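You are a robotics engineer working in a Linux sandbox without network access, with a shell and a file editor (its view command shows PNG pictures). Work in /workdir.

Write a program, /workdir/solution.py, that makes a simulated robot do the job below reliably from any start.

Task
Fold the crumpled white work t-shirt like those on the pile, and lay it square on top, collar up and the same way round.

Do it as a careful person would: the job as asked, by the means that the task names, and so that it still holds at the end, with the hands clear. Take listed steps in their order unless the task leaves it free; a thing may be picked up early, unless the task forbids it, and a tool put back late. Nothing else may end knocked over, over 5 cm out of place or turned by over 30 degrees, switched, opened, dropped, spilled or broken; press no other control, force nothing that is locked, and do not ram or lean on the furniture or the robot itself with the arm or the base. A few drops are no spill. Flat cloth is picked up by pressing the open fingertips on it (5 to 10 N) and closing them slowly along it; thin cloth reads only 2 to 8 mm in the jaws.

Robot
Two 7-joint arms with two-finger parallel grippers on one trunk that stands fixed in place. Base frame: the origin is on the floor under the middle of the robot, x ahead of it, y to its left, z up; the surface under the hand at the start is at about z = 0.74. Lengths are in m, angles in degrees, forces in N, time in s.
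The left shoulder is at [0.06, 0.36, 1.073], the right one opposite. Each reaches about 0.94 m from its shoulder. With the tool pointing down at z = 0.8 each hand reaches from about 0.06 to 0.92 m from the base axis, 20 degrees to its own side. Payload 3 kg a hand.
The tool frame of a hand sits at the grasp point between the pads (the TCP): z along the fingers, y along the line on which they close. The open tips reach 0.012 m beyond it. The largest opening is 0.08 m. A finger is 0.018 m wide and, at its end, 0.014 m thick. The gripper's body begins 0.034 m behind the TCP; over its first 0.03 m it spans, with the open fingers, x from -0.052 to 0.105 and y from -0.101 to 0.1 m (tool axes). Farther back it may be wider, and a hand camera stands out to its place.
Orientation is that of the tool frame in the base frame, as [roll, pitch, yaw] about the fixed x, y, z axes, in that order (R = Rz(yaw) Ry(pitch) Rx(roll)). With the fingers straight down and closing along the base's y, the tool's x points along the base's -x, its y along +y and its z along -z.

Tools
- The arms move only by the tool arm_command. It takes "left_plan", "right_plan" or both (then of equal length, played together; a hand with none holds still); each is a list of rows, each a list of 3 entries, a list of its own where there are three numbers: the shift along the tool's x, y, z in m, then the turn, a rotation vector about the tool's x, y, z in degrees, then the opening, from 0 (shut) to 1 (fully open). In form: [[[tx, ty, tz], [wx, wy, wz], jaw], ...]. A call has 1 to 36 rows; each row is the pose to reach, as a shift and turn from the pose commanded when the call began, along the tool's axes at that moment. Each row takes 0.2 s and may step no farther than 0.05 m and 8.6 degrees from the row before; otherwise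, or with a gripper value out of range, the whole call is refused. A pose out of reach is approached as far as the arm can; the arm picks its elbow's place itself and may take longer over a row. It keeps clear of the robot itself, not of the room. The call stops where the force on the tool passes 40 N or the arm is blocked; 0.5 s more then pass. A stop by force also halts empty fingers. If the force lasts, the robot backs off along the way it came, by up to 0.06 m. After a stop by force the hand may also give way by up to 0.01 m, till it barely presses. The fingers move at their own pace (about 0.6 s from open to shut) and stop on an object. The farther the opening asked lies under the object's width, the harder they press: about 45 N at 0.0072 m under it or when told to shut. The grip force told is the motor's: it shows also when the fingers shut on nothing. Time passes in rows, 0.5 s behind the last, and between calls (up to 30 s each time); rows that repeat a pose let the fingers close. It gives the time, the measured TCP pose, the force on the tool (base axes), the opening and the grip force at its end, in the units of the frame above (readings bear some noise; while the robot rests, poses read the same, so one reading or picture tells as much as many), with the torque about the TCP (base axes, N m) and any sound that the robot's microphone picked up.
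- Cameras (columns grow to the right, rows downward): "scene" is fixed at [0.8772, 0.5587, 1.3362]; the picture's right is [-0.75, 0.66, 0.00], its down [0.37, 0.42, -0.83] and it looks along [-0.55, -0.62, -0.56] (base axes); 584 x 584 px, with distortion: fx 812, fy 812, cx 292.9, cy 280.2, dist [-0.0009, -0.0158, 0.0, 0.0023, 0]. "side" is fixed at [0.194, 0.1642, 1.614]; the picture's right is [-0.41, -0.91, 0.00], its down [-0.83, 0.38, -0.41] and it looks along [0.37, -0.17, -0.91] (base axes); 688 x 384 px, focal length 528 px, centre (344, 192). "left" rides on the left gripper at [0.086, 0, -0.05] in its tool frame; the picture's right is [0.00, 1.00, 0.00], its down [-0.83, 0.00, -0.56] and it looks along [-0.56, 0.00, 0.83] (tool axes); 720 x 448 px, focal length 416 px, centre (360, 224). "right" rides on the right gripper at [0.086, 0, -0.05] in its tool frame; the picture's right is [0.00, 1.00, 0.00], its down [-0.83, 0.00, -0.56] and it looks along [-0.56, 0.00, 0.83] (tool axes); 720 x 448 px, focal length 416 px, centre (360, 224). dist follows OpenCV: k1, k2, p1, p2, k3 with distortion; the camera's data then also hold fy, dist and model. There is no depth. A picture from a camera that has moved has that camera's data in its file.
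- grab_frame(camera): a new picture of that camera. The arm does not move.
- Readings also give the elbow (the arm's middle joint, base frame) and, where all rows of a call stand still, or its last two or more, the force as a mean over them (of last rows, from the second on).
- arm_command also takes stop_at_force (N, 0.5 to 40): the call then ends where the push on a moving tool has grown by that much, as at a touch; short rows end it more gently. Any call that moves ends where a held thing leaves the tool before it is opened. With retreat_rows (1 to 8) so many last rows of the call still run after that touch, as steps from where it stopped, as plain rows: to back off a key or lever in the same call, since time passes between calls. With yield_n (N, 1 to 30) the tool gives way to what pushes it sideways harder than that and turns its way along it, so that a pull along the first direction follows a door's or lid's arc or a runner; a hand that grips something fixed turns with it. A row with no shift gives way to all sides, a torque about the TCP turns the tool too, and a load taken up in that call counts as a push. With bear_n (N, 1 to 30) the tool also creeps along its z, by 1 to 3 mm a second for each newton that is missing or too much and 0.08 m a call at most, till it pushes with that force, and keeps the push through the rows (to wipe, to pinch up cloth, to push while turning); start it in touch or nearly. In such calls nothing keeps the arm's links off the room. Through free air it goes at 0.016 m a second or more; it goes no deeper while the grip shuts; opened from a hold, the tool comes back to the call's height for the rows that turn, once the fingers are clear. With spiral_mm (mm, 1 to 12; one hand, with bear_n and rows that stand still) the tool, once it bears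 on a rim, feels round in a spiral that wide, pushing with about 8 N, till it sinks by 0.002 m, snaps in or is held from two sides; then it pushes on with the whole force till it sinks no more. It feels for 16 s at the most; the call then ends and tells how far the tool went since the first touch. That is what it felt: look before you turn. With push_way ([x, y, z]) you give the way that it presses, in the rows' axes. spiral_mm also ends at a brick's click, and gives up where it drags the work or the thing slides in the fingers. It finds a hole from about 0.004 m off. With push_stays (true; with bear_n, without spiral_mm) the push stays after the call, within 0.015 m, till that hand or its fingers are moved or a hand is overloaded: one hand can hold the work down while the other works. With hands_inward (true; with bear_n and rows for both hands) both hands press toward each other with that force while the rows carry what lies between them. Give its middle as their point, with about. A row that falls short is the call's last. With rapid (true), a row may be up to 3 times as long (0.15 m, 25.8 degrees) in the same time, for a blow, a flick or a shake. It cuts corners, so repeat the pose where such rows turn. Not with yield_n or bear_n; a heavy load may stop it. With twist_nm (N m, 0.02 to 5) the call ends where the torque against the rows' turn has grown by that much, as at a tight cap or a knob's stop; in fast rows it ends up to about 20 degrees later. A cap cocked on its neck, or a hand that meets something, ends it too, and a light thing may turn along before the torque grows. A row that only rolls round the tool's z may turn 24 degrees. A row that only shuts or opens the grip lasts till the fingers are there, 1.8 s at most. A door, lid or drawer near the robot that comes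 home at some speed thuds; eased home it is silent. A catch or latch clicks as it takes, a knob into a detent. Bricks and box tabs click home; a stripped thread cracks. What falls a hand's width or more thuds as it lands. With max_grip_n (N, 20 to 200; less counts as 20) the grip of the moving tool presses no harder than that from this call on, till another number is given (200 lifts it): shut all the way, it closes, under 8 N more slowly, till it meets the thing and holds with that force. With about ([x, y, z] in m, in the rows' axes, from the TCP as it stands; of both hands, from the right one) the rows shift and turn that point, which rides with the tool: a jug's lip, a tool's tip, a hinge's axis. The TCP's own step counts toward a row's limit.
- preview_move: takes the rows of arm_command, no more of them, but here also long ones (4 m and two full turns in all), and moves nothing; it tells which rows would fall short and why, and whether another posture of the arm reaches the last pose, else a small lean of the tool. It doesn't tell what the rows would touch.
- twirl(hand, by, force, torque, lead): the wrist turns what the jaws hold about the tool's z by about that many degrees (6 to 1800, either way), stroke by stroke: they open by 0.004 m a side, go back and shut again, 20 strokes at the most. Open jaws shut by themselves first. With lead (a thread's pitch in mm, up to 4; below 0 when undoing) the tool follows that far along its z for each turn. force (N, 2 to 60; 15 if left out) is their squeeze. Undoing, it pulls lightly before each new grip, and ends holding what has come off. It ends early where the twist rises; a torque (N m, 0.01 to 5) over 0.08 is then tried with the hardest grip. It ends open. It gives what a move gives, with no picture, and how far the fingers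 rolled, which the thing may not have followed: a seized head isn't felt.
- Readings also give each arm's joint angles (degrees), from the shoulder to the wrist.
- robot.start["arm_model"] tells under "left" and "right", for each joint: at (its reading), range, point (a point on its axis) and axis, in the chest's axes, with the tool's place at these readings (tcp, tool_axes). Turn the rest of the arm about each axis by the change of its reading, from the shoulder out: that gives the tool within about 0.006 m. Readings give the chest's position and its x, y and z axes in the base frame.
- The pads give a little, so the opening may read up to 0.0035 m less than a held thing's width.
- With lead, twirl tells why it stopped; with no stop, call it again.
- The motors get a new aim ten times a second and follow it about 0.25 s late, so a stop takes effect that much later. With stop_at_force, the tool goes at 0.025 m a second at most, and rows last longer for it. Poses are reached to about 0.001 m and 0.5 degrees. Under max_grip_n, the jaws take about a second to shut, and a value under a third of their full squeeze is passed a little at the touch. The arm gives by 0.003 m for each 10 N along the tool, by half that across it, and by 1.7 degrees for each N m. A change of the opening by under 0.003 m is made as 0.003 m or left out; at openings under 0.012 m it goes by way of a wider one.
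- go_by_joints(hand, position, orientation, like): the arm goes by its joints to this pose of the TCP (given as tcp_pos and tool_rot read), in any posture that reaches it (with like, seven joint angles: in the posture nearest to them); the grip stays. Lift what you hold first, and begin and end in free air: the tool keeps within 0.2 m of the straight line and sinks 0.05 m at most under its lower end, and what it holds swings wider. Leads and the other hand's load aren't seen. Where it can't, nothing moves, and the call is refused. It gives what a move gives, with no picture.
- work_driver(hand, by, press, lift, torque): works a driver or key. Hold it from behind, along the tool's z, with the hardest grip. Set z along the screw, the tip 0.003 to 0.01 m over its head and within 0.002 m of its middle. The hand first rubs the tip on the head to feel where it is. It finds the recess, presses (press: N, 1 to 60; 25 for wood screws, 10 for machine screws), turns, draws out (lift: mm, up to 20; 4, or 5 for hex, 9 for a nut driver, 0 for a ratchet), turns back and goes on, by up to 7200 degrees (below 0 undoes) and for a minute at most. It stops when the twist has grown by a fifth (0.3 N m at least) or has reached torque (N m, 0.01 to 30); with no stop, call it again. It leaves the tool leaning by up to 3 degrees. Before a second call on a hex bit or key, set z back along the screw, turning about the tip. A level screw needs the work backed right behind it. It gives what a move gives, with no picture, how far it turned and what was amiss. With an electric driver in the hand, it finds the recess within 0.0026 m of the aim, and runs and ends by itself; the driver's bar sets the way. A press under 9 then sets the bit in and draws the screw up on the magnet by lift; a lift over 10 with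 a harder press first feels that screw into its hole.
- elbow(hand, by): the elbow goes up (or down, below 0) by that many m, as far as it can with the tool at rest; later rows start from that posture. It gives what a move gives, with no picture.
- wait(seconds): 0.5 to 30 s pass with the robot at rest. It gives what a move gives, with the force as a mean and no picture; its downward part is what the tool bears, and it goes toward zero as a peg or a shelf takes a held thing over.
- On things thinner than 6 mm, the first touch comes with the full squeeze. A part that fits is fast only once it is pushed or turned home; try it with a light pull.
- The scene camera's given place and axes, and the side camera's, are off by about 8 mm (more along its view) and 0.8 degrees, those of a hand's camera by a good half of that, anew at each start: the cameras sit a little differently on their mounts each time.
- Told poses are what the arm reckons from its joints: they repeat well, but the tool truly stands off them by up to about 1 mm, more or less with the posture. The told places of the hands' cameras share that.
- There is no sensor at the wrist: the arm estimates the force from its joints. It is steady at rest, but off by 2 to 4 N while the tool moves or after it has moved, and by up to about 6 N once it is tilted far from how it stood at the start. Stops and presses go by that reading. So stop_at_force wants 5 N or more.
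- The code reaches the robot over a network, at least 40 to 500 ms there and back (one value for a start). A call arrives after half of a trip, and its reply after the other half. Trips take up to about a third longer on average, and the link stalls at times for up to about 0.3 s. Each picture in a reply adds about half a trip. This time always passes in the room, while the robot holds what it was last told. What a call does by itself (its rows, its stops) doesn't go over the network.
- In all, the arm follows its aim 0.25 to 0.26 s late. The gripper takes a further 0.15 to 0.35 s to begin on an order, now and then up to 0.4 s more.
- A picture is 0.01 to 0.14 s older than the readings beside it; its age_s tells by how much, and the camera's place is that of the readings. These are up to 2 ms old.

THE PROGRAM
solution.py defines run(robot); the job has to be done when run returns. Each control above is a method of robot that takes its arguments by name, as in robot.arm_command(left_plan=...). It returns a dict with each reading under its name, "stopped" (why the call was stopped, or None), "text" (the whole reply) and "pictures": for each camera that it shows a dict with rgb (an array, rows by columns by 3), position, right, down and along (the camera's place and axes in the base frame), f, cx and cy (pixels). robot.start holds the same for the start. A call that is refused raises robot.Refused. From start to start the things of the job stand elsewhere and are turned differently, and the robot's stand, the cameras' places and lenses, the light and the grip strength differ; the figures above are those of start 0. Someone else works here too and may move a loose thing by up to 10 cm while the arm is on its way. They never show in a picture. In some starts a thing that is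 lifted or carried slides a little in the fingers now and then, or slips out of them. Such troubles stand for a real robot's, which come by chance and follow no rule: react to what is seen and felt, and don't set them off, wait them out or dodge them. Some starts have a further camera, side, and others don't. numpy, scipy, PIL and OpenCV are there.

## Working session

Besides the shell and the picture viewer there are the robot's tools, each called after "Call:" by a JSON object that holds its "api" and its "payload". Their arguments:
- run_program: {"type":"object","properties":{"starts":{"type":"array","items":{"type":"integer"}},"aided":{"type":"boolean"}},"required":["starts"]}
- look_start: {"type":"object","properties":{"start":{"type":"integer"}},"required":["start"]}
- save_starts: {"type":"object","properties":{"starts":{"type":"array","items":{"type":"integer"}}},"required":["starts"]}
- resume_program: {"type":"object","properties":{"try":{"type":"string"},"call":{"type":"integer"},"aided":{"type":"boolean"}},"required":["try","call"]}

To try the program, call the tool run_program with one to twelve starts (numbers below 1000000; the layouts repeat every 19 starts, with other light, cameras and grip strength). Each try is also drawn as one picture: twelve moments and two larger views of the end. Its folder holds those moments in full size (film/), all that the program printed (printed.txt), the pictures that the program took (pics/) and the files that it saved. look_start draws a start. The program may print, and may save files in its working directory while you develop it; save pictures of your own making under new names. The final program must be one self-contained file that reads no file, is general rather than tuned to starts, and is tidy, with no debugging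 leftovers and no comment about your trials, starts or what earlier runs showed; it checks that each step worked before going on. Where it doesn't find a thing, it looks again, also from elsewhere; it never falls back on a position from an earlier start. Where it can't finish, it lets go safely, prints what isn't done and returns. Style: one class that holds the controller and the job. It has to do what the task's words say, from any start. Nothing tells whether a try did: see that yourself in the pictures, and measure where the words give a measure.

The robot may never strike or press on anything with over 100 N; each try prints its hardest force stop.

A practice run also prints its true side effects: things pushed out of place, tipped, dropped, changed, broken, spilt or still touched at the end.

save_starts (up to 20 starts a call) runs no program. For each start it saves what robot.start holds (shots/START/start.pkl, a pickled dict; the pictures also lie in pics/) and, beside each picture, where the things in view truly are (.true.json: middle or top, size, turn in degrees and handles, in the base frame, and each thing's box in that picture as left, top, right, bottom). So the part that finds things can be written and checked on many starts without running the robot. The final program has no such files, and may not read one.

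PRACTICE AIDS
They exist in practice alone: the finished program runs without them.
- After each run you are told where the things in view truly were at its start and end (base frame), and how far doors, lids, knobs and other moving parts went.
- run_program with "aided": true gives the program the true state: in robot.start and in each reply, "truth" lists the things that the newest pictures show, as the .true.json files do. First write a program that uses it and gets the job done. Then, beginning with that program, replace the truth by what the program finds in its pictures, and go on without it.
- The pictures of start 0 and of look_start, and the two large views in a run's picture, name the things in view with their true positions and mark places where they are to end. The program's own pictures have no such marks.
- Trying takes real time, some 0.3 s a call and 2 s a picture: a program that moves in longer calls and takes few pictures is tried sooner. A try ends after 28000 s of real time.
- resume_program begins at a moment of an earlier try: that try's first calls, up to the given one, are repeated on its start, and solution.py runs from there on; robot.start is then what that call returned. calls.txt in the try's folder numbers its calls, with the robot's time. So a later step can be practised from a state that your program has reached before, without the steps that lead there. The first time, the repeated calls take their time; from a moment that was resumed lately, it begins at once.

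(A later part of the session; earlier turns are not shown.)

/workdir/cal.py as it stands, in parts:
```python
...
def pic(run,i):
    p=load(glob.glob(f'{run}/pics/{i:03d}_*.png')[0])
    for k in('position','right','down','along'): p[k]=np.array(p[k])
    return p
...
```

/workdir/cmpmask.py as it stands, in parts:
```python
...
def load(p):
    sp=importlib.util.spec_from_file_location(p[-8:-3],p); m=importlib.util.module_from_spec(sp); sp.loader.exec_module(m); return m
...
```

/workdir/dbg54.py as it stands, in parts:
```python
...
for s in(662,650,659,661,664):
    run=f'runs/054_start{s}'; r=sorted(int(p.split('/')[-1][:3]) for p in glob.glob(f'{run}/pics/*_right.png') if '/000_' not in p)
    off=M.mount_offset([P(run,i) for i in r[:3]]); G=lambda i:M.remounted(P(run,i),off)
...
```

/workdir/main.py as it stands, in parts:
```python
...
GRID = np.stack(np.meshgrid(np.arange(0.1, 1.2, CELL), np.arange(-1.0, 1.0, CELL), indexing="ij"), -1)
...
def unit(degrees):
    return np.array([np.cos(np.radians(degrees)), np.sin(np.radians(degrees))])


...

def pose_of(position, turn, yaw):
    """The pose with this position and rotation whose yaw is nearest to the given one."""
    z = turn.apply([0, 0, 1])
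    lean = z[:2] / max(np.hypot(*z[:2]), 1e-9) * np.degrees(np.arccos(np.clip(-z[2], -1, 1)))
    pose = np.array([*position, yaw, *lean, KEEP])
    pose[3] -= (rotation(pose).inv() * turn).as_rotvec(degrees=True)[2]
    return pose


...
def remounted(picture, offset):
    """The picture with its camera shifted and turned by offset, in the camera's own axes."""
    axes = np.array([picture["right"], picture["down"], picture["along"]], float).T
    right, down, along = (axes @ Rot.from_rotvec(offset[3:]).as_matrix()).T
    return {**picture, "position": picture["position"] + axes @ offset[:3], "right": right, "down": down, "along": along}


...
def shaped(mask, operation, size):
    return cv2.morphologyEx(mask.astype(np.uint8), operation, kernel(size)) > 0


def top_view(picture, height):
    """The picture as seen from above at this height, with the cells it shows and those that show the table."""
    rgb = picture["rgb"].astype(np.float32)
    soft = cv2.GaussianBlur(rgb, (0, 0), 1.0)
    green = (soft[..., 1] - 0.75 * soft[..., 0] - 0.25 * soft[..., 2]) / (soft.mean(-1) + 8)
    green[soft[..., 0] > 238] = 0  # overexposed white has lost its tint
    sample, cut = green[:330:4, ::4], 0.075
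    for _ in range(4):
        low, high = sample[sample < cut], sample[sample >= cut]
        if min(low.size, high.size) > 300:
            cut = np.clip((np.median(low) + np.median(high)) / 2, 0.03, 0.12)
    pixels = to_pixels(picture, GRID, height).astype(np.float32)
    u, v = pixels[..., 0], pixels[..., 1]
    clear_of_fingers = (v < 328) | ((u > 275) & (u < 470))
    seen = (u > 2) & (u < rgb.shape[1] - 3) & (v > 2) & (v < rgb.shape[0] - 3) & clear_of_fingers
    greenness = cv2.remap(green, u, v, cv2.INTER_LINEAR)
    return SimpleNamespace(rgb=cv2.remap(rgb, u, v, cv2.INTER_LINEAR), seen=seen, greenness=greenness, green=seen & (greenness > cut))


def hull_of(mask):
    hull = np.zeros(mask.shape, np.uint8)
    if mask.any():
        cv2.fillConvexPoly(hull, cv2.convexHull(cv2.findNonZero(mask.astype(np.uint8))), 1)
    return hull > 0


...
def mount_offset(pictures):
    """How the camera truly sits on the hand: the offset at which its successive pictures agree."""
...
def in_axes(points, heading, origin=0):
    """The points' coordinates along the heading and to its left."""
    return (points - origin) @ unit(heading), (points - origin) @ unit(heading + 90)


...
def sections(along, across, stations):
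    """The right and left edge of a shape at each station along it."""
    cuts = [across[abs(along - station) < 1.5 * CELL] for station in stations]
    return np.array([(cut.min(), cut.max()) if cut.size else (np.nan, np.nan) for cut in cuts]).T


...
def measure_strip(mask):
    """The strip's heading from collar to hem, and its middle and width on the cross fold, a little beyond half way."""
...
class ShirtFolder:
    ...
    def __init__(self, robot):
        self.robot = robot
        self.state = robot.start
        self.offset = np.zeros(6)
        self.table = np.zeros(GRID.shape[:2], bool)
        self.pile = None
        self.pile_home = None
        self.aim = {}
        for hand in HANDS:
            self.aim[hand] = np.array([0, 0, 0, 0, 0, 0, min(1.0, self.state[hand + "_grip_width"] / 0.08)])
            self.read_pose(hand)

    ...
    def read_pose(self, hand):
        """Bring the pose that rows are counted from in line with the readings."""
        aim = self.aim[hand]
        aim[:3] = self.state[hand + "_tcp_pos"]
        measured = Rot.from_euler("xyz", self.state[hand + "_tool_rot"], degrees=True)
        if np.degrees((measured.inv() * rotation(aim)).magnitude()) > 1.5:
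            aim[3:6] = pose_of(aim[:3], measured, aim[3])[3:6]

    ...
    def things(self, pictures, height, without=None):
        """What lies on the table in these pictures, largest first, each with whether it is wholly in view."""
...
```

View /workdir/v/o.jpg

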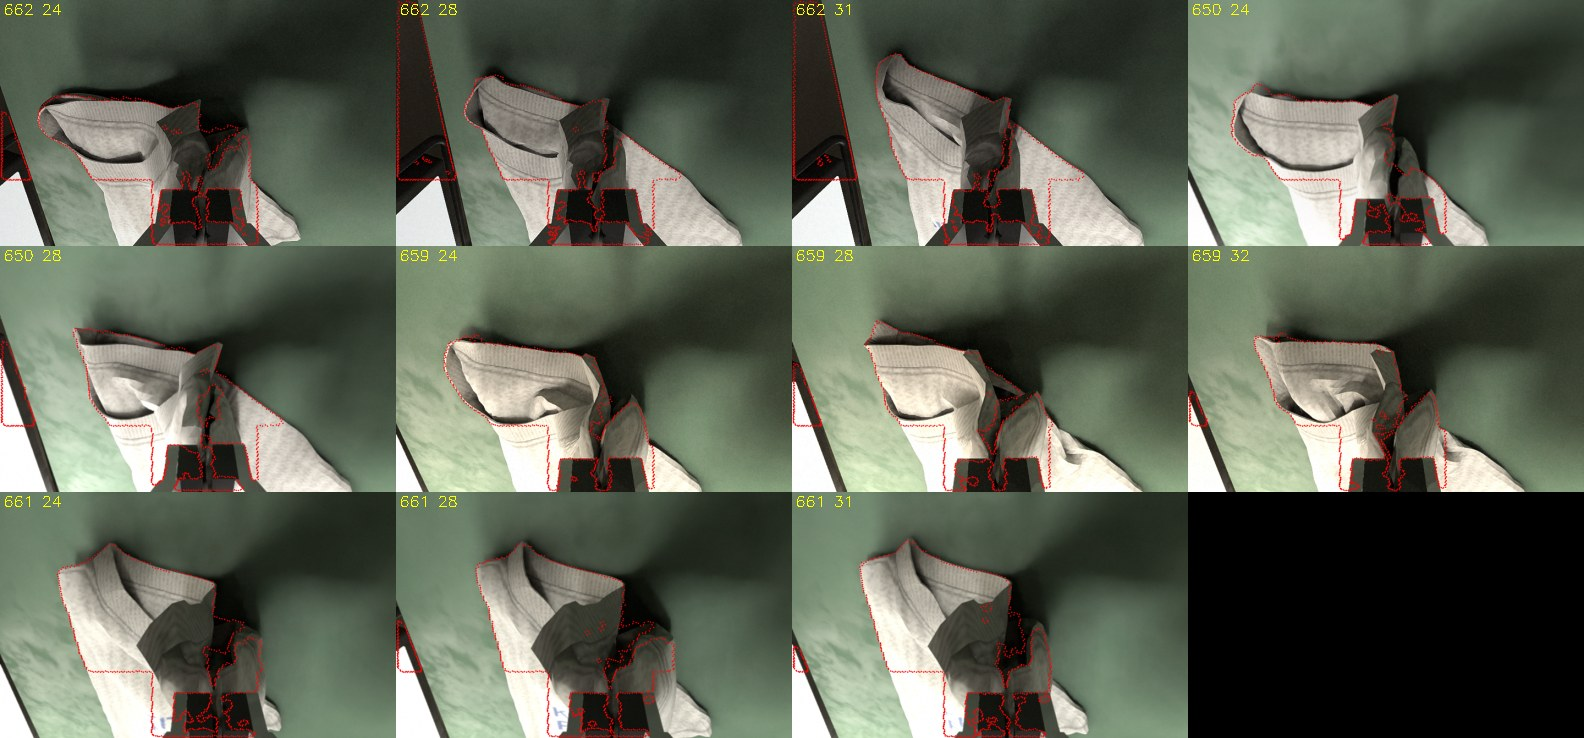

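```bash
cd /workdir && cat > lf.py <<'E'
import glob,pickle,cv2,numpy as np,main as M,re
from cal import pic
np.set_printoptions(precision=3,suppress=True,linewidth=200)
src=open('main.py').read(); a=src.index('def top_view'); b=src.index('def hull_of')
exec(re.sub(r'clear_of_fingers = .*','clear_of_fingers = True',src[a:b]).replace('def top_view','def full_view'),M.__dict__)
class R: start={h+k:v for h in M.HANDS for k,v in (('_grip_width',.08),('_tcp_pos',[0,0,0]),('_tool_rot',[180,0,180]))}
def P(run,i): p=pic(run,i); p['position']=np.array(p['position']); return p
ST=np.arange(0.02,0.185,0.01); rows=[]
for run in sorted(glob.glob('runs/05[1-4]_*')):
    r=sorted(int(p.split('/')[-1][:3]) for p in glob.glob(f'{run}/pics/*_right.png') if '/000_' not in p)
    off=M.mount_offset([P(run,i) for i in r[:3]]); G=lambda i:M.remounted(P(run,i),off)
    z={i:P(run,i)['position'][2] for i in r}; loose=[i for i in r if abs(z[i]-0.899)<0.006 and abs(P(run,i)['along'][1]-0.58)<0.05]
    E=[];T=[]
    for i in loose:
        p=P(run,i); x=-0.83*np.array(p['down'])-0.56*np.array(p['along']); zz=-0.56*np.array(p['down'])+0.83*np.array(p['along']); tcp=p['position']-0.086*x+0.05*zz
        v=M.full_view(G(i),0.015); out,al=M.in_axes(M.GRID[M.shaped(v.green,cv2.MORPH_OPEN,0.008)],12,tcp[:2]); k=out>0.08
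        E.append(M.sections(al[k],out[k],ST)[0]); T.append((tcp[:2]-[0.55,0])@M.unit(12))
    d=M.ShirtFolder(R); d.things([G(i) for i in r[:3]],0.005); mask=d.things([G(r[r.index(loose[-1])+1])],0.005)[0][0]; s=M.measure_strip(mask)
    al,ac=M.in_axes(M.GRID[mask],s.heading,s.centre); rr,ll=M.sections(al,ac,al.min()+np.array([0.06,0.14,0.24,0.36,0.48,0.62]))
    rows.append((run[5:],np.array(E),np.array(T),ll-rr))
pickle.dump(rows,open('lf.pkl','wb'))
E
python lf.py; python - <<'E'
import pickle,numpy as np
np.set_printoptions(precision=3,suppress=True,linewidth=200)
rows=pickle.load(open('/workdir/lf.pkl','rb')); ST=np.arange(0.02,0.185,0.01)
for name,sel in(('first',[r for r in rows if r[0][:3]!='052' and len(r[1])==1]),('relaid',[r for r in rows if len(r[1])>1]),('all',[r for r in rows if r[0][:3]!='052'])):
    X=np.array([r[1][-1] for r in sel]); W=np.array([r[3] for r in sel]); y=W[:,1:4].mean(1); print(name,len(sel),'w',y.mean().round(4),y.std().round(4))
    print(' nan',np.isnan(X).sum(0)); print(' mean',np.nanmean(X,0)); print(' sd(w-x)',(np.nanstd(y[:,None]-X,0)*1000).round(1))
    for a,b in((1,8),(7,12),(8,14),(10,15),(4,14)):
        x=np.nanmedian(X[:,a:b],1); c=np.polyfit(x,y,1); print('  ',ST[a].round(2),ST[b-1].round(2),'slope %.2f res %.4f w-x %.4f sd %.4f'%(c[0],(y-np.polyval(c,x)).std(),(y-x).mean(),(y-x).std()))
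for r in rows:
    if len(r[1])>1: print(r[0],np.nanmedian(r[1][:,8:14],1),'gain',((r[2][0]-r[2])/2),'w',r[3][1:4].mean().round(3),r[3][5].round(3))
E
```

```text
first 14 w 0.2464 0.0112
 nan [0 0 0 0 0 0 0 0 0 0 0 0 0 0 0 0 0]
 mean [0.123 0.123 0.123 0.124 0.124 0.124 0.122 0.122 0.121 0.121 0.121 0.121 0.121 0.121 0.121 0.118 0.115]
 sd(w-x) [10.9  8.6  7.7  7.3  6.6  7.3  8.1  8.5  9.4 10.4 11.  11.2 11.3 11.3 11.1 16.4 21.4]
   0.03 0.09 slope 0.96 res 0.0066 w-x 0.1224 sd 0.0066
   0.09 0.13 slope 0.61 res 0.0098 w-x 0.1252 sd 0.0103
   0.1 0.15 slope 0.52 res 0.0099 w-x 0.1255 sd 0.0109
   0.12 0.16 slope 0.49 res 0.0101 w-x 0.1254 sd 0.0112
   0.06 0.15 slope 0.71 res 0.0094 w-x 0.1249 sd 0.0097
relaid 22 w 0.2617 0.0099
 nan [0 0 0 0 0 0 0 0 0 0 0 0 0 0 0 0 0]
 mean [0.129 0.13  0.131 0.132 0.133 0.134 0.134 0.134 0.135 0.135 0.136 0.137 0.137 0.137 0.134 0.135 0.135]
 sd(w-x) [ 9.8  9.7  9.4  9.6  9.7  9.   8.3  7.9  8.2  8.3  8.7  8.5  8.4  8.6 16.1 16.2 16.6]
   0.03 0.09 slope 0.74 res 0.0090 w-x 0.1287 sd 0.0091
   0.09 0.13 slope 0.69 res 0.0077 w-x 0.1263 sd 0.0082
   0.1 0.15 slope 0.64 res 0.0078 w-x 0.1254 sd 0.0085
   0.12 0.16 slope 0.64 res 0.0076 w-x 0.1250 sd 0.0084
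   0.06 0.15 slope 0.71 res 0.0077 w-x 0.1265 sd 0.0081
all 36 w 0.2557 0.0128
 nan [0 0 0 0 0 0 0 0 0 0 0 0 0 0 0 0 0]
 mean [0.127 0.127 0.128 0.129 0.13  0.13  0.129 0.13  0.13  0.13  0.13  0.13  0.131 0.131 0.129 0.128 0.128]
 sd(w-x) [11.3 10.2  9.5  9.5  9.2  8.7  8.4  8.2  8.8  9.2  9.6  9.6  9.6  9.7 14.4 16.3 18.7]
   0.03 0.09 slope 1.10 res 0.0087 w-x 0.1262 sd 0.0088
   0.09 0.13 slope 0.81 res 0.0089 w-x 0.1259 sd 0.0091
   0.1 0.15 slope 0.75 res 0.0090 w-x 0.1254 sd 0.0095
   0.12 0.16 slope 0.73 res 0.0090 w-x 0.1251 sd 0.0096
   0.06 0.15 slope 0.87 res 0.0087 w-x 0.1259 sd 0.0088
053_start627 [0.116 0.135] gain [0.    0.014] w 0.257 0.26
053_start629 [0.124 0.15 ] gain [0.    0.018] w 0.266 0.255
053_start630 [0.114 0.148] gain [0.    0.024] w 0.27 0.28
053_start632 [0.124 0.148] gain [0.    0.017] w 0.257 0.281
053_start633 [0.121 0.135 0.149] gain [0.    0.01  0.018] w 0.266 0.264
053_start635 [0.128 0.139] gain [0.    0.011] w 0.265 0.269
053_start636 [0.131 0.109 0.135] gain [ 0.    -0.013  0.001] w 0.278 0.258
053_start639 [0.112 0.157 0.134] gain [0.    0.024 0.011] w 0.273 0.26
053_start643 [0.123 0.149 0.135] gain [0.    0.014 0.006] w 0.268 0.258
053_start644 [0.121 0.138 0.145] gain [0.    0.01  0.017] w 0.259 0.274
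054_start646 [0.129 0.133] gain [0.    0.003] w 0.258 0.262
054_start647 [0.13  0.144] gain [0.    0.008] w 0.274 0.23
054_start650 [0.139 0.122] gain [ 0.    -0.026] w 0.243 0.221
054_start651 [0.124 0.142] gain [0.    0.014] w 0.262 0.248
054_start653 [0.124 0.145 0.126] gain [0.    0.011 0.   ] w 0.264 0.279
054_start654 [0.132 0.143 0.133] gain [ 0.     0.006 -0.001] w 0.26 0.26
054_start656 [0.137 0.133] gain [ 0.    -0.002] w 0.257 0.266
054_start657 [0.131 0.136] gain [0.    0.008] w 0.26 0.26
054_start659 [0.131 0.114 0.117] gain [ 0.    -0.023 -0.016] w 0.235 0.233
054_start661 [0.154 0.129 0.143] gain [ 0.    -0.017 -0.007] w 0.266 0.234
054_start662 [0.134 0.115 0.116] gain [ 0.    -0.024 -0.027] w 0.247 0.231
054_start664 [0.134 0.134] gain [0. 0.] w 0.27 0.274
```

```bash
cd /workdir; cat main.py
```

```text
"""Fold a crumpled t-shirt and lay it on the pile of folded ones.

The shirt is lifted by one shoulder and the hem, shaken out and laid down in a Z, which turns both sides under.
The strip that this gives is pinched across its middle, lifted so that it folds in two, and laid on the pile, collar first.
A pile that the left arm cannot reach is slid nearer for that, and back to its place afterwards.
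"""
from contextlib import suppress
from types import SimpleNamespace

import cv2
import numpy as np
from scipy.optimize import least_squares
from scipy.spatial.transform import Rotation as Rot

HANDS = ("left", "right")
SHOULDER = {"left": np.array([0.06, 0.36, 1.073]), "right": np.array([0.06, -0.36, 1.073])}
DOWN = Rot.from_matrix(np.diag([-1.0, 1.0, -1.0]))
TABLE = 0.74
KEEP = np.nan
ASIDE = np.array([0.62, 0.6, TABLE + 0.4, -60, 0, 0, 1])

CELL = 0.002
GRID = np.stack(np.meshgrid(np.arange(0.1, 1.2, CELL), np.arange(-1.0, 1.0, CELL), indexing="ij"), -1)


# Poses. A pose is x, y, z, yaw, lean of the fingertips toward x, lean toward y, jaw; KEEP leaves an entry as it is.

def unit(degrees):
    return np.array([np.cos(np.radians(degrees)), np.sin(np.radians(degrees))])


def heading_of(vector):
    return np.degrees(np.arctan2(vector[1], vector[0]))


def rotation(pose):
    return Rot.from_rotvec([pose[5], -pose[4], 0], degrees=True) * Rot.from_euler("z", pose[3], degrees=True) * DOWN


def pose_of(position, turn, yaw):
    """The pose with this position and rotation whose yaw is nearest to the given one."""
    z = turn.apply([0, 0, 1])
    lean = z[:2] / max(np.hypot(*z[:2]), 1e-9) * np.degrees(np.arccos(np.clip(-z[2], -1, 1)))
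    pose = np.array([*position, yaw, *lean, KEEP])
    pose[3] -= (rotation(pose).inv() * turn).as_rotvec(degrees=True)[2]
    return pose


def stretch(hand, pose):
    """The distance from shoulder to wrist that a pose asks of the arm."""
    z = rotation(pose).apply([0, 0, 1])
    d = pose[:3] - 0.207 * z - SHOULDER[hand]
    along = d @ z
    return np.hypot(along, np.sqrt(max(d @ d - along ** 2, 0)) - 0.088)


def pose_at(hand, xy, height, yaw, jaw=KEEP, lean=(0, 0), most=70):
    """A pose over the table; the fingers lean further, up to `most`, where the arm needs that to get there."""
    pose = np.array([*xy, TABLE + height, yaw, *lean, jaw], float)
    out = (pose[:3] - SHOULDER[hand])[:2]
    if out[0] < 0.35 and abs(out[1]) > 0.5:
        out[0] = 0
    out *= (1 if stretch(hand, pose) > 0.5 else -1) / np.linalg.norm(out)
    for _ in range(90):
        if 0.24 < stretch(hand, pose) < 0.705 or np.linalg.norm(pose[4:6] + out) > most:
            break
        pose[4:6] += out
    return pose


def jaw_at(jaw):
    return np.array([KEEP] * 6 + [jaw])


def within(hand, xy, radius):
    """The point nearest to xy that is no farther than radius from the hand's shoulder, seen from above."""
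    d = xy - SHOULDER[hand][:2]
    return SHOULDER[hand][:2] + d * min(1, radius / np.linalg.norm(d))


# Pictures. They are mapped onto a grid that lies on the table, whose top is green.

def remounted(picture, offset):
    """The picture with its camera shifted and turned by offset, in the camera's own axes."""
    axes = np.array([picture["right"], picture["down"], picture["along"]], float).T
    right, down, along = (axes @ Rot.from_rotvec(offset[3:]).as_matrix()).T
    return {**picture, "position": picture["position"] + axes @ offset[:3], "right": right, "down": down, "along": along}


def to_pixels(picture, xy, height):
    d = np.concatenate([xy, np.full_like(xy[..., :1], TABLE + height)], -1) - picture["position"]
    scale = picture["f"] / np.maximum(d @ picture["along"], 1e-3)
    return np.stack([picture["cx"] + scale * (d @ picture["right"]), picture["cy"] + scale * (d @ picture["down"])], -1)


def to_table(picture, pixels):
    """Where the pixels' rays meet the table, and how far they run sideways for each metre of height."""
    plane = (pixels - [picture["cx"], picture["cy"]]) / picture["f"]
    ray = plane @ [picture["right"], picture["down"]] + picture["along"]
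    slope = ray[:, :2] / ray[:, 2:]
    return picture["position"][:2] + slope * (TABLE - picture["position"][2]), slope


def kernel(size):
    return cv2.getStructuringElement(cv2.MORPH_ELLIPSE, (int(size / CELL) | 1,) * 2)


def shaped(mask, operation, size):
    return cv2.morphologyEx(mask.astype(np.uint8), operation, kernel(size)) > 0


def top_view(picture, height):
    """The picture as seen from above at this height, with the cells it shows and those that show the table."""
    rgb = picture["rgb"].astype(np.float32)
    soft = cv2.GaussianBlur(rgb, (0, 0), 1.0)
    green = (soft[..., 1] - 0.75 * soft[..., 0] - 0.25 * soft[..., 2]) / (soft.mean(-1) + 8)
    green[soft[..., 0] > 238] = 0  # overexposed white has lost its tint
    sample, cut = green[:330:4, ::4], 0.075
    for _ in range(4):
        low, high = sample[sample < cut], sample[sample >= cut]
        if min(low.size, high.size) > 300:
            cut = np.clip((np.median(low) + np.median(high)) / 2, 0.03, 0.12)
    pixels = to_pixels(picture, GRID, height).astype(np.float32)
    u, v = pixels[..., 0], pixels[..., 1]
    clear_of_fingers = (v < 328) | ((u > 275) & (u < 470))
    seen = (u > 2) & (u < rgb.shape[1] - 3) & (v > 2) & (v < rgb.shape[0] - 3) & clear_of_fingers
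    greenness = cv2.remap(green, u, v, cv2.INTER_LINEAR)
    return SimpleNamespace(rgb=cv2.remap(rgb, u, v, cv2.INTER_LINEAR), seen=seen, greenness=greenness, green=seen & (greenness > cut))


def hull_of(mask):
    hull = np.zeros(mask.shape, np.uint8)
    if mask.any():
        cv2.fillConvexPoly(hull, cv2.convexHull(cv2.findNonZero(mask.astype(np.uint8))), 1)
    return hull > 0


def blobs_of(mask, least_area):
    count, labels, stats, _ = cv2.connectedComponentsWithStats(mask.astype(np.uint8), connectivity=4)
    order = sorted(range(1, count), key=lambda k: -stats[k, cv2.CC_STAT_AREA])
    return [labels == k for k in order if stats[k, cv2.CC_STAT_AREA] * CELL ** 2 > least_area]


def shared_points(first, second, patch=10, search=16):
    """Pixels of the same spots in two pictures, and whether each spot lies on the bare table."""
    a, b = top_view(first, 0), top_view(second, 0)
    grey_a, grey_b = (np.log(view.rgb.mean(-1) + 8) for view in (a, b))
    grey_a, grey_b = (cv2.GaussianBlur(g, (0, 0), 0.9) - cv2.GaussianBlur(g, (0, 0), 5) for g in (grey_a, grey_b))
    table = hull_of(shaped(a.green & b.green, cv2.MORPH_OPEN, 0.018))
    usable = np.zeros(table.shape, np.uint8)
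    r = patch + search
    usable[r:-r, r:-r] = shaped(table & a.seen & b.seen, cv2.MORPH_ERODE, 3.4 * patch * CELL)[r:-r, r:-r]
    corners = cv2.goodFeaturesToTrack(grey_a, 600, 0.0005, 9, mask=usable, blockSize=7)
    rows = []
    for j, i in ([] if corners is None else corners[:, 0].astype(int)):
        around = np.s_[i - patch:i + patch + 1, j - patch:j + patch + 1]
        score = cv2.matchTemplate(grey_b[i - r:i + r + 1, j - r:j + r + 1], grey_a[around], cv2.TM_CCOEFF_NORMED)
        p, q = np.unravel_index(score.argmax(), score.shape)
        if score[p, q] > 0.6 and 0 < min(p, q) and max(p, q) < 2 * search:
            before, after = score[[p - 1, p], [q, q - 1]], score[[p + 1, p], [q, q + 1]]
            shift = np.array([p, q]) - search + (before - after) / (2 * (before + after) - 4 * score[p, q] - 1e-9)
            rows.append([*to_pixels(first, GRID[i, j], 0), *to_pixels(second, GRID[i, j] + CELL * shift, 0), a.green[around].all()])
    return np.array(rows, float).reshape(-1, 5)


def mount_offset(pictures):
    """How the camera truly sits on the hand: the offset at which its successive pictures agree."""
    pairs = [(a, b, shared_points(a, b)) for a, b in zip(pictures, pictures[1:])]
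    spread = np.array([0.004] * 3 + [0.008] * 3)

    def misfit(offset, tolerance):
        errors = []
        for a, b, points in pairs:
            (p, s), (q, t) = to_table(remounted(a, offset), points[:, :2]), to_table(remounted(b, offset), points[:, 2:4])
            cloth = 1 - points[:, 4]
            parallax = np.linalg.norm(s - t, axis=1) + 1e-9
            way = (s - t) / parallax[:, None]
            gap = p - q + (s - t) * 0.012 * cloth[:, None]
            errors += [(gap * way).sum(1) / np.hypot(0.001, 0.02 * parallax * cloth),
                       (gap[:, 0] * way[:, 1] - gap[:, 1] * way[:, 0]) / 0.001]
        errors = np.concatenate(errors) / tolerance
        return np.r_[0.3 * tolerance * np.sign(errors) * np.sqrt(np.log1p(errors ** 2)), offset / spread]

    offset = np.zeros(6)
    for tolerance in (8, 3, 1.5, 1):
        offset = least_squares(misfit, offset, x_scale=spread, args=(tolerance,)).x
    return offset


def in_axes(points, heading, origin=0):
    """The points' coordinates along the heading and to its left."""
    return (points - origin) @ unit(heading), (points - origin) @ unit(heading + 90)


def box_of(mask):
    """The smallest rectangle round a mask, with its heading along the long side."""
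    centre, (length, width), angle = cv2.minAreaRect(GRID[mask].astype(np.float32))
    if length < width:
        length, width, angle = width, length, angle + 90
    return SimpleNamespace(centre=np.array(centre), heading=(angle + 90) % 180 - 90, length=length, width=width,
                           fill=mask.sum() * CELL ** 2 / (length * width))


def box_mask(box, margin):
    along, across = in_axes(GRID, box.heading, box.centre)
    return (abs(along) < box.length / 2 + margin) & (abs(across) < box.width / 2 + margin)


def sections(along, across, stations):
    """The right and left edge of a shape at each station along it."""
    cuts = [across[abs(along - station) < 1.5 * CELL] for station in stations]
    return np.array([(cut.min(), cut.max()) if cut.size else (np.nan, np.nan) for cut in cuts]).T


def measure_folded(mask):
    """Middle, size and heading (toward the collar) of a folded shirt; the collar end is the one that isn't full."""
    points, heading = GRID[mask], box_of(mask).heading
    along, across = in_axes(points, heading)
    if (along > along.max() - 0.025).sum() > (along < along.min() + 0.025).sum():
        heading, along, across = heading + 180, -along, -across
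    stations = np.linspace(along.min() + 0.04, along.max() - 0.07, 20)
    heading += np.degrees(np.arctan(np.polyfit(stations, sections(along, across, stations).mean(0), 1)[0]))
    along, across = in_axes(points, heading)
    right, left = np.median(sections(along, across, np.linspace(along.min() + 0.04, along.max() - 0.07, 20)), axis=1)
    centre = unit(heading) * (along.min() + along.max()) / 2 + unit(heading + 90) * (right + left) / 2
    return SimpleNamespace(centre=centre, heading=heading, length=np.ptp(along), width=left - right)


def measure_crumpled(mask):
    """Landmarks of a crumpled shirt: its heading from hem to collar, the hem's right corner, and its near and far outline."""
    rim = GRID[mask & ~shaped(mask, cv2.MORPH_ERODE, 0.006)]
    heading = max(range(-60, 61), key=lambda h: np.exp(-(rim @ unit(h) - (rim @ unit(h)).min()) / 0.01).sum())
    along, across = in_axes(GRID[mask], heading)
    stations = np.arange(across.min(), across.max(), CELL)
    near, far = sections(across, along, stations)
    corner = across[np.argmin(along + across)]
    peaks = far - cv2.GaussianBlur(far[:, None], (1, 0), 1e-3, sigmaY=0.025 / CELL)[:, 0]
    beside_neck = (stations > stations[0] + 0.19) & (stations < stations[0] + 0.30)
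    collar = stations[np.argmax(np.where(beside_neck, peaks, -1))]

    def point(edge, station, inward):
        return unit(heading) * (np.interp(station, stations, edge) + inward) + unit(heading + 90) * station

    return SimpleNamespace(heading=heading,
                           hem=lambda offset, inward: point(near, corner + offset, inward),
                           shoulder=lambda offset, inward: point(far, collar - offset, -inward))


def is_strip(mask):
    box = box_of(mask)
    return box.length > 0.62 and box.width < 0.34 and box.fill > 0.75


def measure_strip(mask):
    """The strip's heading from collar to hem, and its middle and width on the cross fold, a little beyond half way."""
    box = box_of(mask)
    heading, leaf = box.heading % 180, np.clip(box.length - 0.33, 0.345, 0.368)
    for _ in range(2):
        along, across = in_axes(GRID[mask], heading)
        stations = along.min() + np.linspace(0.06, leaf, 12)
        right, left = sections(along, across, stations)
        centre = unit(heading) * stations[-1] + unit(heading + 90) * (right[-1] + left[-1]) / 2
        heading += np.degrees(np.arctan(np.polyfit(stations, (right + left) / 2, 1)[0]))
    return SimpleNamespace(heading=heading, centre=centre, width=left[-1] - right[-1])


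class ShirtFolder:
    PINCH_FORCE = 7         # N with which the open fingertips press on the cloth
    PINCH_REACH = 0.878     # farthest pinch from a shoulder, seen from above
    HEM_GRIP = 0.121        # from the hem's right corner to the right fold line
    SHOULDER_GRIP = 0.044   # from the collar's right tip to the right fold line
    SHOULDER_DEPTH = 0.005  # a deeper pinch would take cloth that lies under the shoulder
    STRIP_HEADING = 12      # the way across the strip, which keeps both of its ends within reach
    APEX_OUT = (0.278, 0.219)     # where shoulder and hem turn back, across the strip from its near edge
    APEX_HEIGHT = (0.278, 0.234)  # and their height there, which sets the strip's width
    LOOSE_FOLD = 0.132      # from the hand to the far fold on the way back, in a strip of the right width
    SPAN = 0.115            # between the hands on the cross fold
    SPLAY_AT_PINCH = 24     # the wrists lean apart so far that the grippers clear each other
    SPLAY_IN_AIR = 16
    PUSH_HEIGHT = 0.016     # the fingertips just clear the table; any higher, they would climb the pile's edge
    PUSH_LEAN = 14          # the fingers stay under a shirt that overhangs the pile
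    SETTLE = 14             # rows until hanging cloth has stopped swinging

    def __init__(self, robot):
        self.robot = robot
        self.state = robot.start
        self.offset = np.zeros(6)
        self.table = np.zeros(GRID.shape[:2], bool)
        self.pile = None
        self.pile_home = None
        self.aim = {}
        for hand in HANDS:
            self.aim[hand] = np.array([0, 0, 0, 0, 0, 0, min(1.0, self.state[hand + "_grip_width"] / 0.08)])
            self.read_pose(hand)

    # Controller

    def read_pose(self, hand):
        """Bring the pose that rows are counted from in line with the readings."""
        aim = self.aim[hand]
        aim[:3] = self.state[hand + "_tcp_pos"]
        measured = Rot.from_euler("xyz", self.state[hand + "_tool_rot"], degrees=True)
        if np.degrees((measured.inv() * rotation(aim)).magnitude()) > 1.5:
            aim[3:6] = pose_of(aim[:3], measured, aim[3])[3:6]

    def attempt(self, *legs, step=0.04, turn=8.0, slack=0.015, **options):
< truncated lines 308-427 >
...           view = top_view(self.picture(camera), 0.005)
            inside, outside = view.greenness[core & view.seen], view.greenness[around & view.seen]
            if min(inside.size, outside.size) > 200:
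                cut = 0.35 * np.percentile(inside, 30) + 0.65 * np.percentile(outside, 70)
                if shaped(core & view.seen & (view.greenness > cut), cv2.MORPH_OPEN, 0.008).sum() * CELL ** 2 > 0.0008:
                    return True
        return False

    def survey(self):
        """Look over the table, learn from the pictures how the camera sits, and find the pile and the shirt."""
        pictures = [self.look_at(np.array(place)) for place in ((0.48, -0.45), (0.53, 0.05))]
        found = self.things(pictures, 0.005)
        pictures.append(self.look_at(GRID[found[0][0]].mean(0) if found else np.array([0.57, 0.05]), from_beyond=True))
        self.offset = mount_offset(pictures)
        self.table[:] = False
        pictures = [remounted(picture, self.offset) for picture in pictures]
        self.find_pile(pictures[:2])
        return self.find_shirt(pictures)

    def find_pile(self, pictures):
        for place in ((0.5, -0.6), (0.6, -0.35), (0.55, 0.0), (0.55, 0.35), None):
            boxes = [(box_of(blob), blob, whole) for blob, whole in self.things(pictures, 0.025)]
            boxes = [entry for entry in boxes if entry[0].fill > 0.85 and entry[0].length < 0.45]
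            if boxes:
                box, blob, whole = max(boxes, key=lambda entry: entry[0].fill)
                if whole:
                    self.pile = measure_folded(blob)
                    return
                place = place and box.centre
            if place is not None:
                pictures = pictures + [self.look_at(np.array(place))]
        raise RuntimeError("the pile of folded shirts was not found")

    def find_shirt(self, pictures):
        """The cells that the work shirt covers."""
        for place in ((0.57, 0.05), (0.57, 0.35), (0.57, -0.3), None):
            found = self.things(pictures, 0.005, without=self.pile)
            if found and found[0][1]:
                return found[0][0]
            if place is not None:
                pictures = pictures + [self.look_at(GRID[found[0][0]].mean(0) if found else np.array(place))]
        raise RuntimeError("the work shirt was not found")

    def look_again(self, cloth):
        middle = GRID[cloth].mean(0)
        return self.find_shirt([self.look_at(middle), self.look_at(middle, from_beyond=True)])

    # The sides

    def shoulder_pose(self, shirt, offset, depth):
        """The pinch on the shirt's far edge, this far to the right of the collar; deeper if the arm is too short."""
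        xy = shirt.shoulder(offset, depth + 1.1 * max(0, self.beyond_reach(shirt, offset)))
        pose = pose_at("right", xy, 0.02, shirt.heading + 180, 0.45, most=39)
        if np.linalg.norm(pose[4:6]) > 20:
            pose[3] = 180 + heading_of(pose[4:6])
        return pose

    def beyond_reach(self, shirt, offset):
        return np.linalg.norm(shirt.shoulder(offset, self.SHOULDER_DEPTH) - SHOULDER["right"][:2]) - self.PINCH_REACH

    def draw_nearer(self, shirt, cloth, distance):
        """Pull the shirt's shoulder toward the right arm by its sleeve."""
        offset = next((offset for offset in (0.13, 0.16, 0.19) if self.beyond_reach(shirt, offset) < 0), 0.21)
        pose = self.shoulder_pose(shirt, offset, 0.03)
        if self.pinch({"right": pose}, cloth):
            end = pose[:2] + distance * unit(shirt.heading - 130)
            self.move({"right": pose_at("right", end, 0.03, pose[3])}, step=0.02)

    def grip_side(self, cloth):
        """Take the right shoulder in the right hand and the hem below it in the left."""
        for _ in range(4):
            shirt = measure_crumpled(cloth)
            poses = {"right": self.shoulder_pose(shirt, self.SHOULDER_GRIP, self.SHOULDER_DEPTH),
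                     "left": pose_at("left", shirt.hem(self.HEM_GRIP, 0.017), 0.018, shirt.heading - 90, 0.55, most=29)}
            if cloth.sum() * CELL ** 2 < 0.13 or np.linalg.norm((poses["right"] - poses["left"])[:2]) < 0.32:
                raise RuntimeError("the shirt lies too bunched to find its shoulder and hem")
            excess = self.beyond_reach(shirt, self.SHOULDER_GRIP)
            if excess > 0.035:
                self.draw_nearer(shirt, cloth, 0.05 + excess)
            elif self.pinch(poses, cloth):
                return
            self.let_go()
            cloth = self.look_again(cloth)
        raise RuntimeError("the shirt could not be gripped by its shoulder and hem")

    def loose_fold(self):
        """How far beyond the hand that holds the shoulder the strip's far fold lies."""
        view = top_view(self.picture(), 0.015)
        cloth = GRID[shaped(view.seen & ~view.green, cv2.MORPH_OPEN, 0.01)]
        out, along = in_axes(cloth, self.STRIP_HEADING, self.aim["right"][:2])
        return np.median(sections(along[out < 0.19], out[out < 0.19], np.linspace(0.03, 0.09, 7))[1])

    def lay_in_z(self):
        """Lift the shirt by its fold line, shake it out and lay it away and back, so that both sides end underneath.

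        Halfway back the strip's width is measured. The top layer is then lifted and laid anew, wider by what it lacked.
        """
        away, along = unit(self.STRIP_HEADING), unit(self.STRIP_HEADING + 90)
        origin = np.array([0.55, max(-0.17, self.pile.centre[1] + self.shortfall() + 0.24)])
        top, span, gain = (0.55, 0.565), 0.56, np.array([0.006, 0.012])

        def line(out, height, lean=0):
            """Both hands on the fold line; out and height may be pairs, for the shoulder and the hem."""
            out, height = np.broadcast_to(out, 2), np.broadcast_to(height, 2)
            return {hand: pose_at(hand, origin + k * span * along + out[k] * away, height[k], self.STRIP_HEADING + yaw, lean=lean * away)
                    for k, (hand, yaw) in enumerate((("right", 90), ("left", -180)))}

        def apex():
            return line(self.APEX_OUT - gain, self.APEX_HEIGHT + gain)

        self.carry(self.raised(0.06), line(0.06, top))
        span = 0.635
        self.attempt(line(0.06, top), step=0.02, stop_at_force=8)
        span = np.linalg.norm((self.aim["left"] - self.aim["right"])[:2]) - 0.008
        self.carry(*[line(out, top) for out in (0.06, 0.01, 0.11, 0.11, -0.02, -0.02, 0.01)], step=0.14, turn=20, rapid=True)
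        self.carry(line(-0.022, top), self.SETTLE)
        for lay in range(3):
            self.carry(apex(), 1, line(0.16 - 2 * gain, (0.11, 0.115), lean=12), step=0.03)
            missing = np.nan_to_num(self.LOOSE_FOLD - self.loose_fold())
            if lay == 2 or (lay == 1 and abs(missing) < 0.006):
                break
            self.carry(apex(), step=0.03)
            gain = np.clip(gain + [missing, missing / 2], -0.02, 0.04)
        self.carry(line(0.1 - 2 * gain, (0.05, 0.055), lean=12), line(-2 * gain, 0.028, lean=12), step=0.03)
        self.let_go(ahead=0.08)
        return self.find_shirt([self.look_at(origin + span / 2 * along + (0.13 - gain.sum()) * away)])

    # The pile

    def shortfall(self):
        """How far to its left the pile has to lie for the left hand to get over its collar end."""
        return next((shift for shift in np.arange(0, 0.3, 0.01) if stretch("left", self.over_pile(0.39, shift)["left"]) < 0.708), 0.3)

    def slide_pile(self, distance):
        """Push the pile along the table to its left, with the open fingers against the side of its lowest shirt."""
        pile, way = self.pile, np.sign(distance)
        push = way * unit(pile.heading + 90)
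        touch = pile.centre + 0.01 * unit(pile.heading) - (pile.width / 2 + 0.011) * push

        def fingers(travel, height):
            return {"right": np.r_[touch + travel * push, TABLE + height, pile.heading - 90 * way, self.PUSH_LEAN * push, 1]}

        self.hurry(fingers(-0.03, 0.25), fingers(-0.03, 0.1))
        self.move(fingers(-0.03, self.PUSH_HEIGHT), step=0.025)
        self.attempt(fingers(abs(distance), self.PUSH_HEIGHT), 1, step=0.015)
        travel = (self.aim["right"][:2] - touch) @ push
        pile.centre = pile.centre + max(travel, 0) * push
        self.move(fingers(travel - 0.03, self.PUSH_HEIGHT), fingers(travel - 0.04, 0.2))

    def bring_pile_near(self):
        """See where the pile lies now, and slide it into the left arm's reach if it is not."""
        for _ in range(3):
            self.find_pile([self.look_at(self.pile.centre)])
            shortfall = self.shortfall()
            if not shortfall:
                return
            if self.pile_home is None:
                self.pile_home = self.pile.centre
            self.slide_pile(shortfall + 0.015)
        raise RuntimeError("the pile is out of the left arm's reach")

    def put_pile_back(self):
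        """Slide the pile to where it lay."""
        if self.pile_home is None:
            return
        for _ in range(3):
            left = unit(self.pile.heading + 90)
            self.slide_pile((self.pile_home - self.pile.centre) @ left)
            across = self.outline_of_pile()[1]
            self.pile.centre = self.pile.centre + np.percentile(across, (2, 98)).mean() * left
            if (self.pile.centre - self.pile_home) @ left < 0.02:
                return
        raise RuntimeError("the pile is not back in its place")

    def outline_of_pile(self):
        """The pile and what lies on it, as coordinates along and across it."""
        for from_beyond in (False, True):
            for blob, _ in self.things([self.look_at(self.pile.centre, from_beyond)], 0.05):
                if (blob & box_mask(self.pile, -0.08)).any():
                    return in_axes(GRID[blob], self.pile.heading, self.pile.centre)
        raise RuntimeError("the pile is no longer to be seen")

    # The cross fold

    def abreast(self, centre, heading, height, span, jaw=KEEP):
        """Both hands across a strip that runs along the heading, their wrists leaning apart."""
        out = unit(heading - 90)
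        return {hand: np.array([*(centre + side * span / 2 * out), TABLE + height, heading - 180 - 90 * side,
                                *(-side * self.SPLAY_AT_PINCH * out), jaw]) for hand, side in zip(HANDS, (1, -1))}

    def over_pile(self, hanging, shift=0.0):
        """The hands when this length of the shirt still hangs over the pile, which is thought shifted to its left.

        They draw back a little faster than they sink, which keeps the cloth smooth. Turning the fingers in the plane
        of the cloth would pleat it, so they only pitch, as far as each arm needs.
        """
        frame = Rot.from_euler("z", self.pile.heading, degrees=True)
        free, aloft = min(hanging, 0.34), min(1, hanging / 0.2)
        ahead = 0.031 - self.pile.length / 2 + 1.138 * free - min(0.03, 0.6 * hanging)
        height = 0.06 + max(hanging, 0.012 + 0.6 * hanging)
        splay = self.SPLAY_AT_PINCH + (self.SPLAY_IN_AIR - self.SPLAY_AT_PINCH) * aloft

        def pose(side, pitch, neck):
            place = [ahead - 0.015 * np.sin(neck), shift + 0.005 + side * (self.SPAN + 0.003) / 2, height - 0.015 * (1 - np.cos(neck))]
            turn = frame * Rot.from_euler("zxy", [-90 * side, -side * splay, -pitch], degrees=True) * DOWN
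            return pose_of(np.r_[self.pile.centre, TABLE] + frame.apply(place), turn, self.pile.heading - 90 * side)

        for pitch in range(66):
            left = pose(1, pitch, aloft * np.radians(pitch))
            if stretch("left", left) < 0.708:
                break
        for less in range(pitch, -30, -2):
            right = pose(-1, less, aloft * np.radians(pitch))
            if stretch("right", right) > 0.27 and right[0] - 0.207 * rotation(right).apply([0, 0, 1])[0] > 0.3:
                break
        return {"left": left, "right": right}

    def grip_across(self, cloth):
        """Pinch all layers of the strip on the line where it is to fold, so far in that the turned-under sides hang shut."""
        for _ in range(4):
            if not is_strip(cloth):
                raise RuntimeError("the shirt's sides are not folded under")
            strip = measure_strip(cloth)
            if self.pinch(self.abreast(strip.centre, strip.heading, 0.024, self.SPAN, 1.0), cloth):
                return strip
            self.let_go()
            cloth = self.find_shirt([self.look_at(strip.centre)])
        raise RuntimeError("the shirt could not be gripped for the cross fold")

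    def lay_on_pile(self, strip):
        """Lift the strip so that it folds in two, set its collar on the pile's collar and lay the rest down toward the fold."""
        top, span = 0.45, self.SPAN + 0.003
        lifted = within("right", strip.centre, 0.82)
        self.carry(self.abreast(strip.centre, strip.heading, 0.08, span), self.abreast(lifted, strip.heading, top, span), step=0.035)
        turning = [self.abreast(lifted + (np.array([0.6, -0.1]) - lifted) * part,
                                strip.heading + (self.pile.heading + 180 - strip.heading) * part, top, span)
                   for part in (0.25, 0.5, 0.75, 1)]
        self.carry(*turning, self.over_pile(0.39), self.SETTLE, step=0.035)
        self.carry(*[self.over_pile(hanging) for hanging in np.linspace(0.35, 0, 8)], step=0.03)
        self.let_go(ahead=0.02)
        self.hurry({"left": pose_at("left", (0.45, self.pile.centre[1] + 0.33), 0.3, -90),
                    "right": pose_at("right", (0.45, self.pile.centre[1] - 0.05), 0.3, 60)})

    # The job

    def fold(self):
        """Take the shirt from how it lies onto the pile, beginning anew where a step fails."""
        cloth = self.survey()
        for tries_left in (2, 1, 0):
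            try:
                if not is_strip(cloth):
                    self.grip_side(cloth)
                    cloth = self.lay_in_z()
                self.bring_pile_near()
                self.lay_on_pile(self.grip_across(cloth))
                break
            except RuntimeError as trouble:
                if not tries_left:
                    raise
                print(f"Looking again: {trouble}.")
                self.withdraw()
                cloth = self.look_again(cloth)
        along, across = self.outline_of_pile()
        overhang = max(abs(along).max() - self.pile.length / 2, abs(across).max() - self.pile.width / 2)
        if overhang > 0.025:
            raise RuntimeError(f"the shirt stands out {100 * overhang:.1f} cm beyond the pile")

    def do_job(self):
        for step, aim in ((self.fold, "laying the shirt neatly on the pile"), (self.put_pile_back, "leaving the pile in its place")):
            try:
                step()
                print(f"Done: {aim}.")
            except (RuntimeError, self.robot.Refused) as trouble:
                print(f"Not done: {aim} ({trouble}).")
                self.withdraw()


def run(robot):
    ShirtFolder(robot).do_job()
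```

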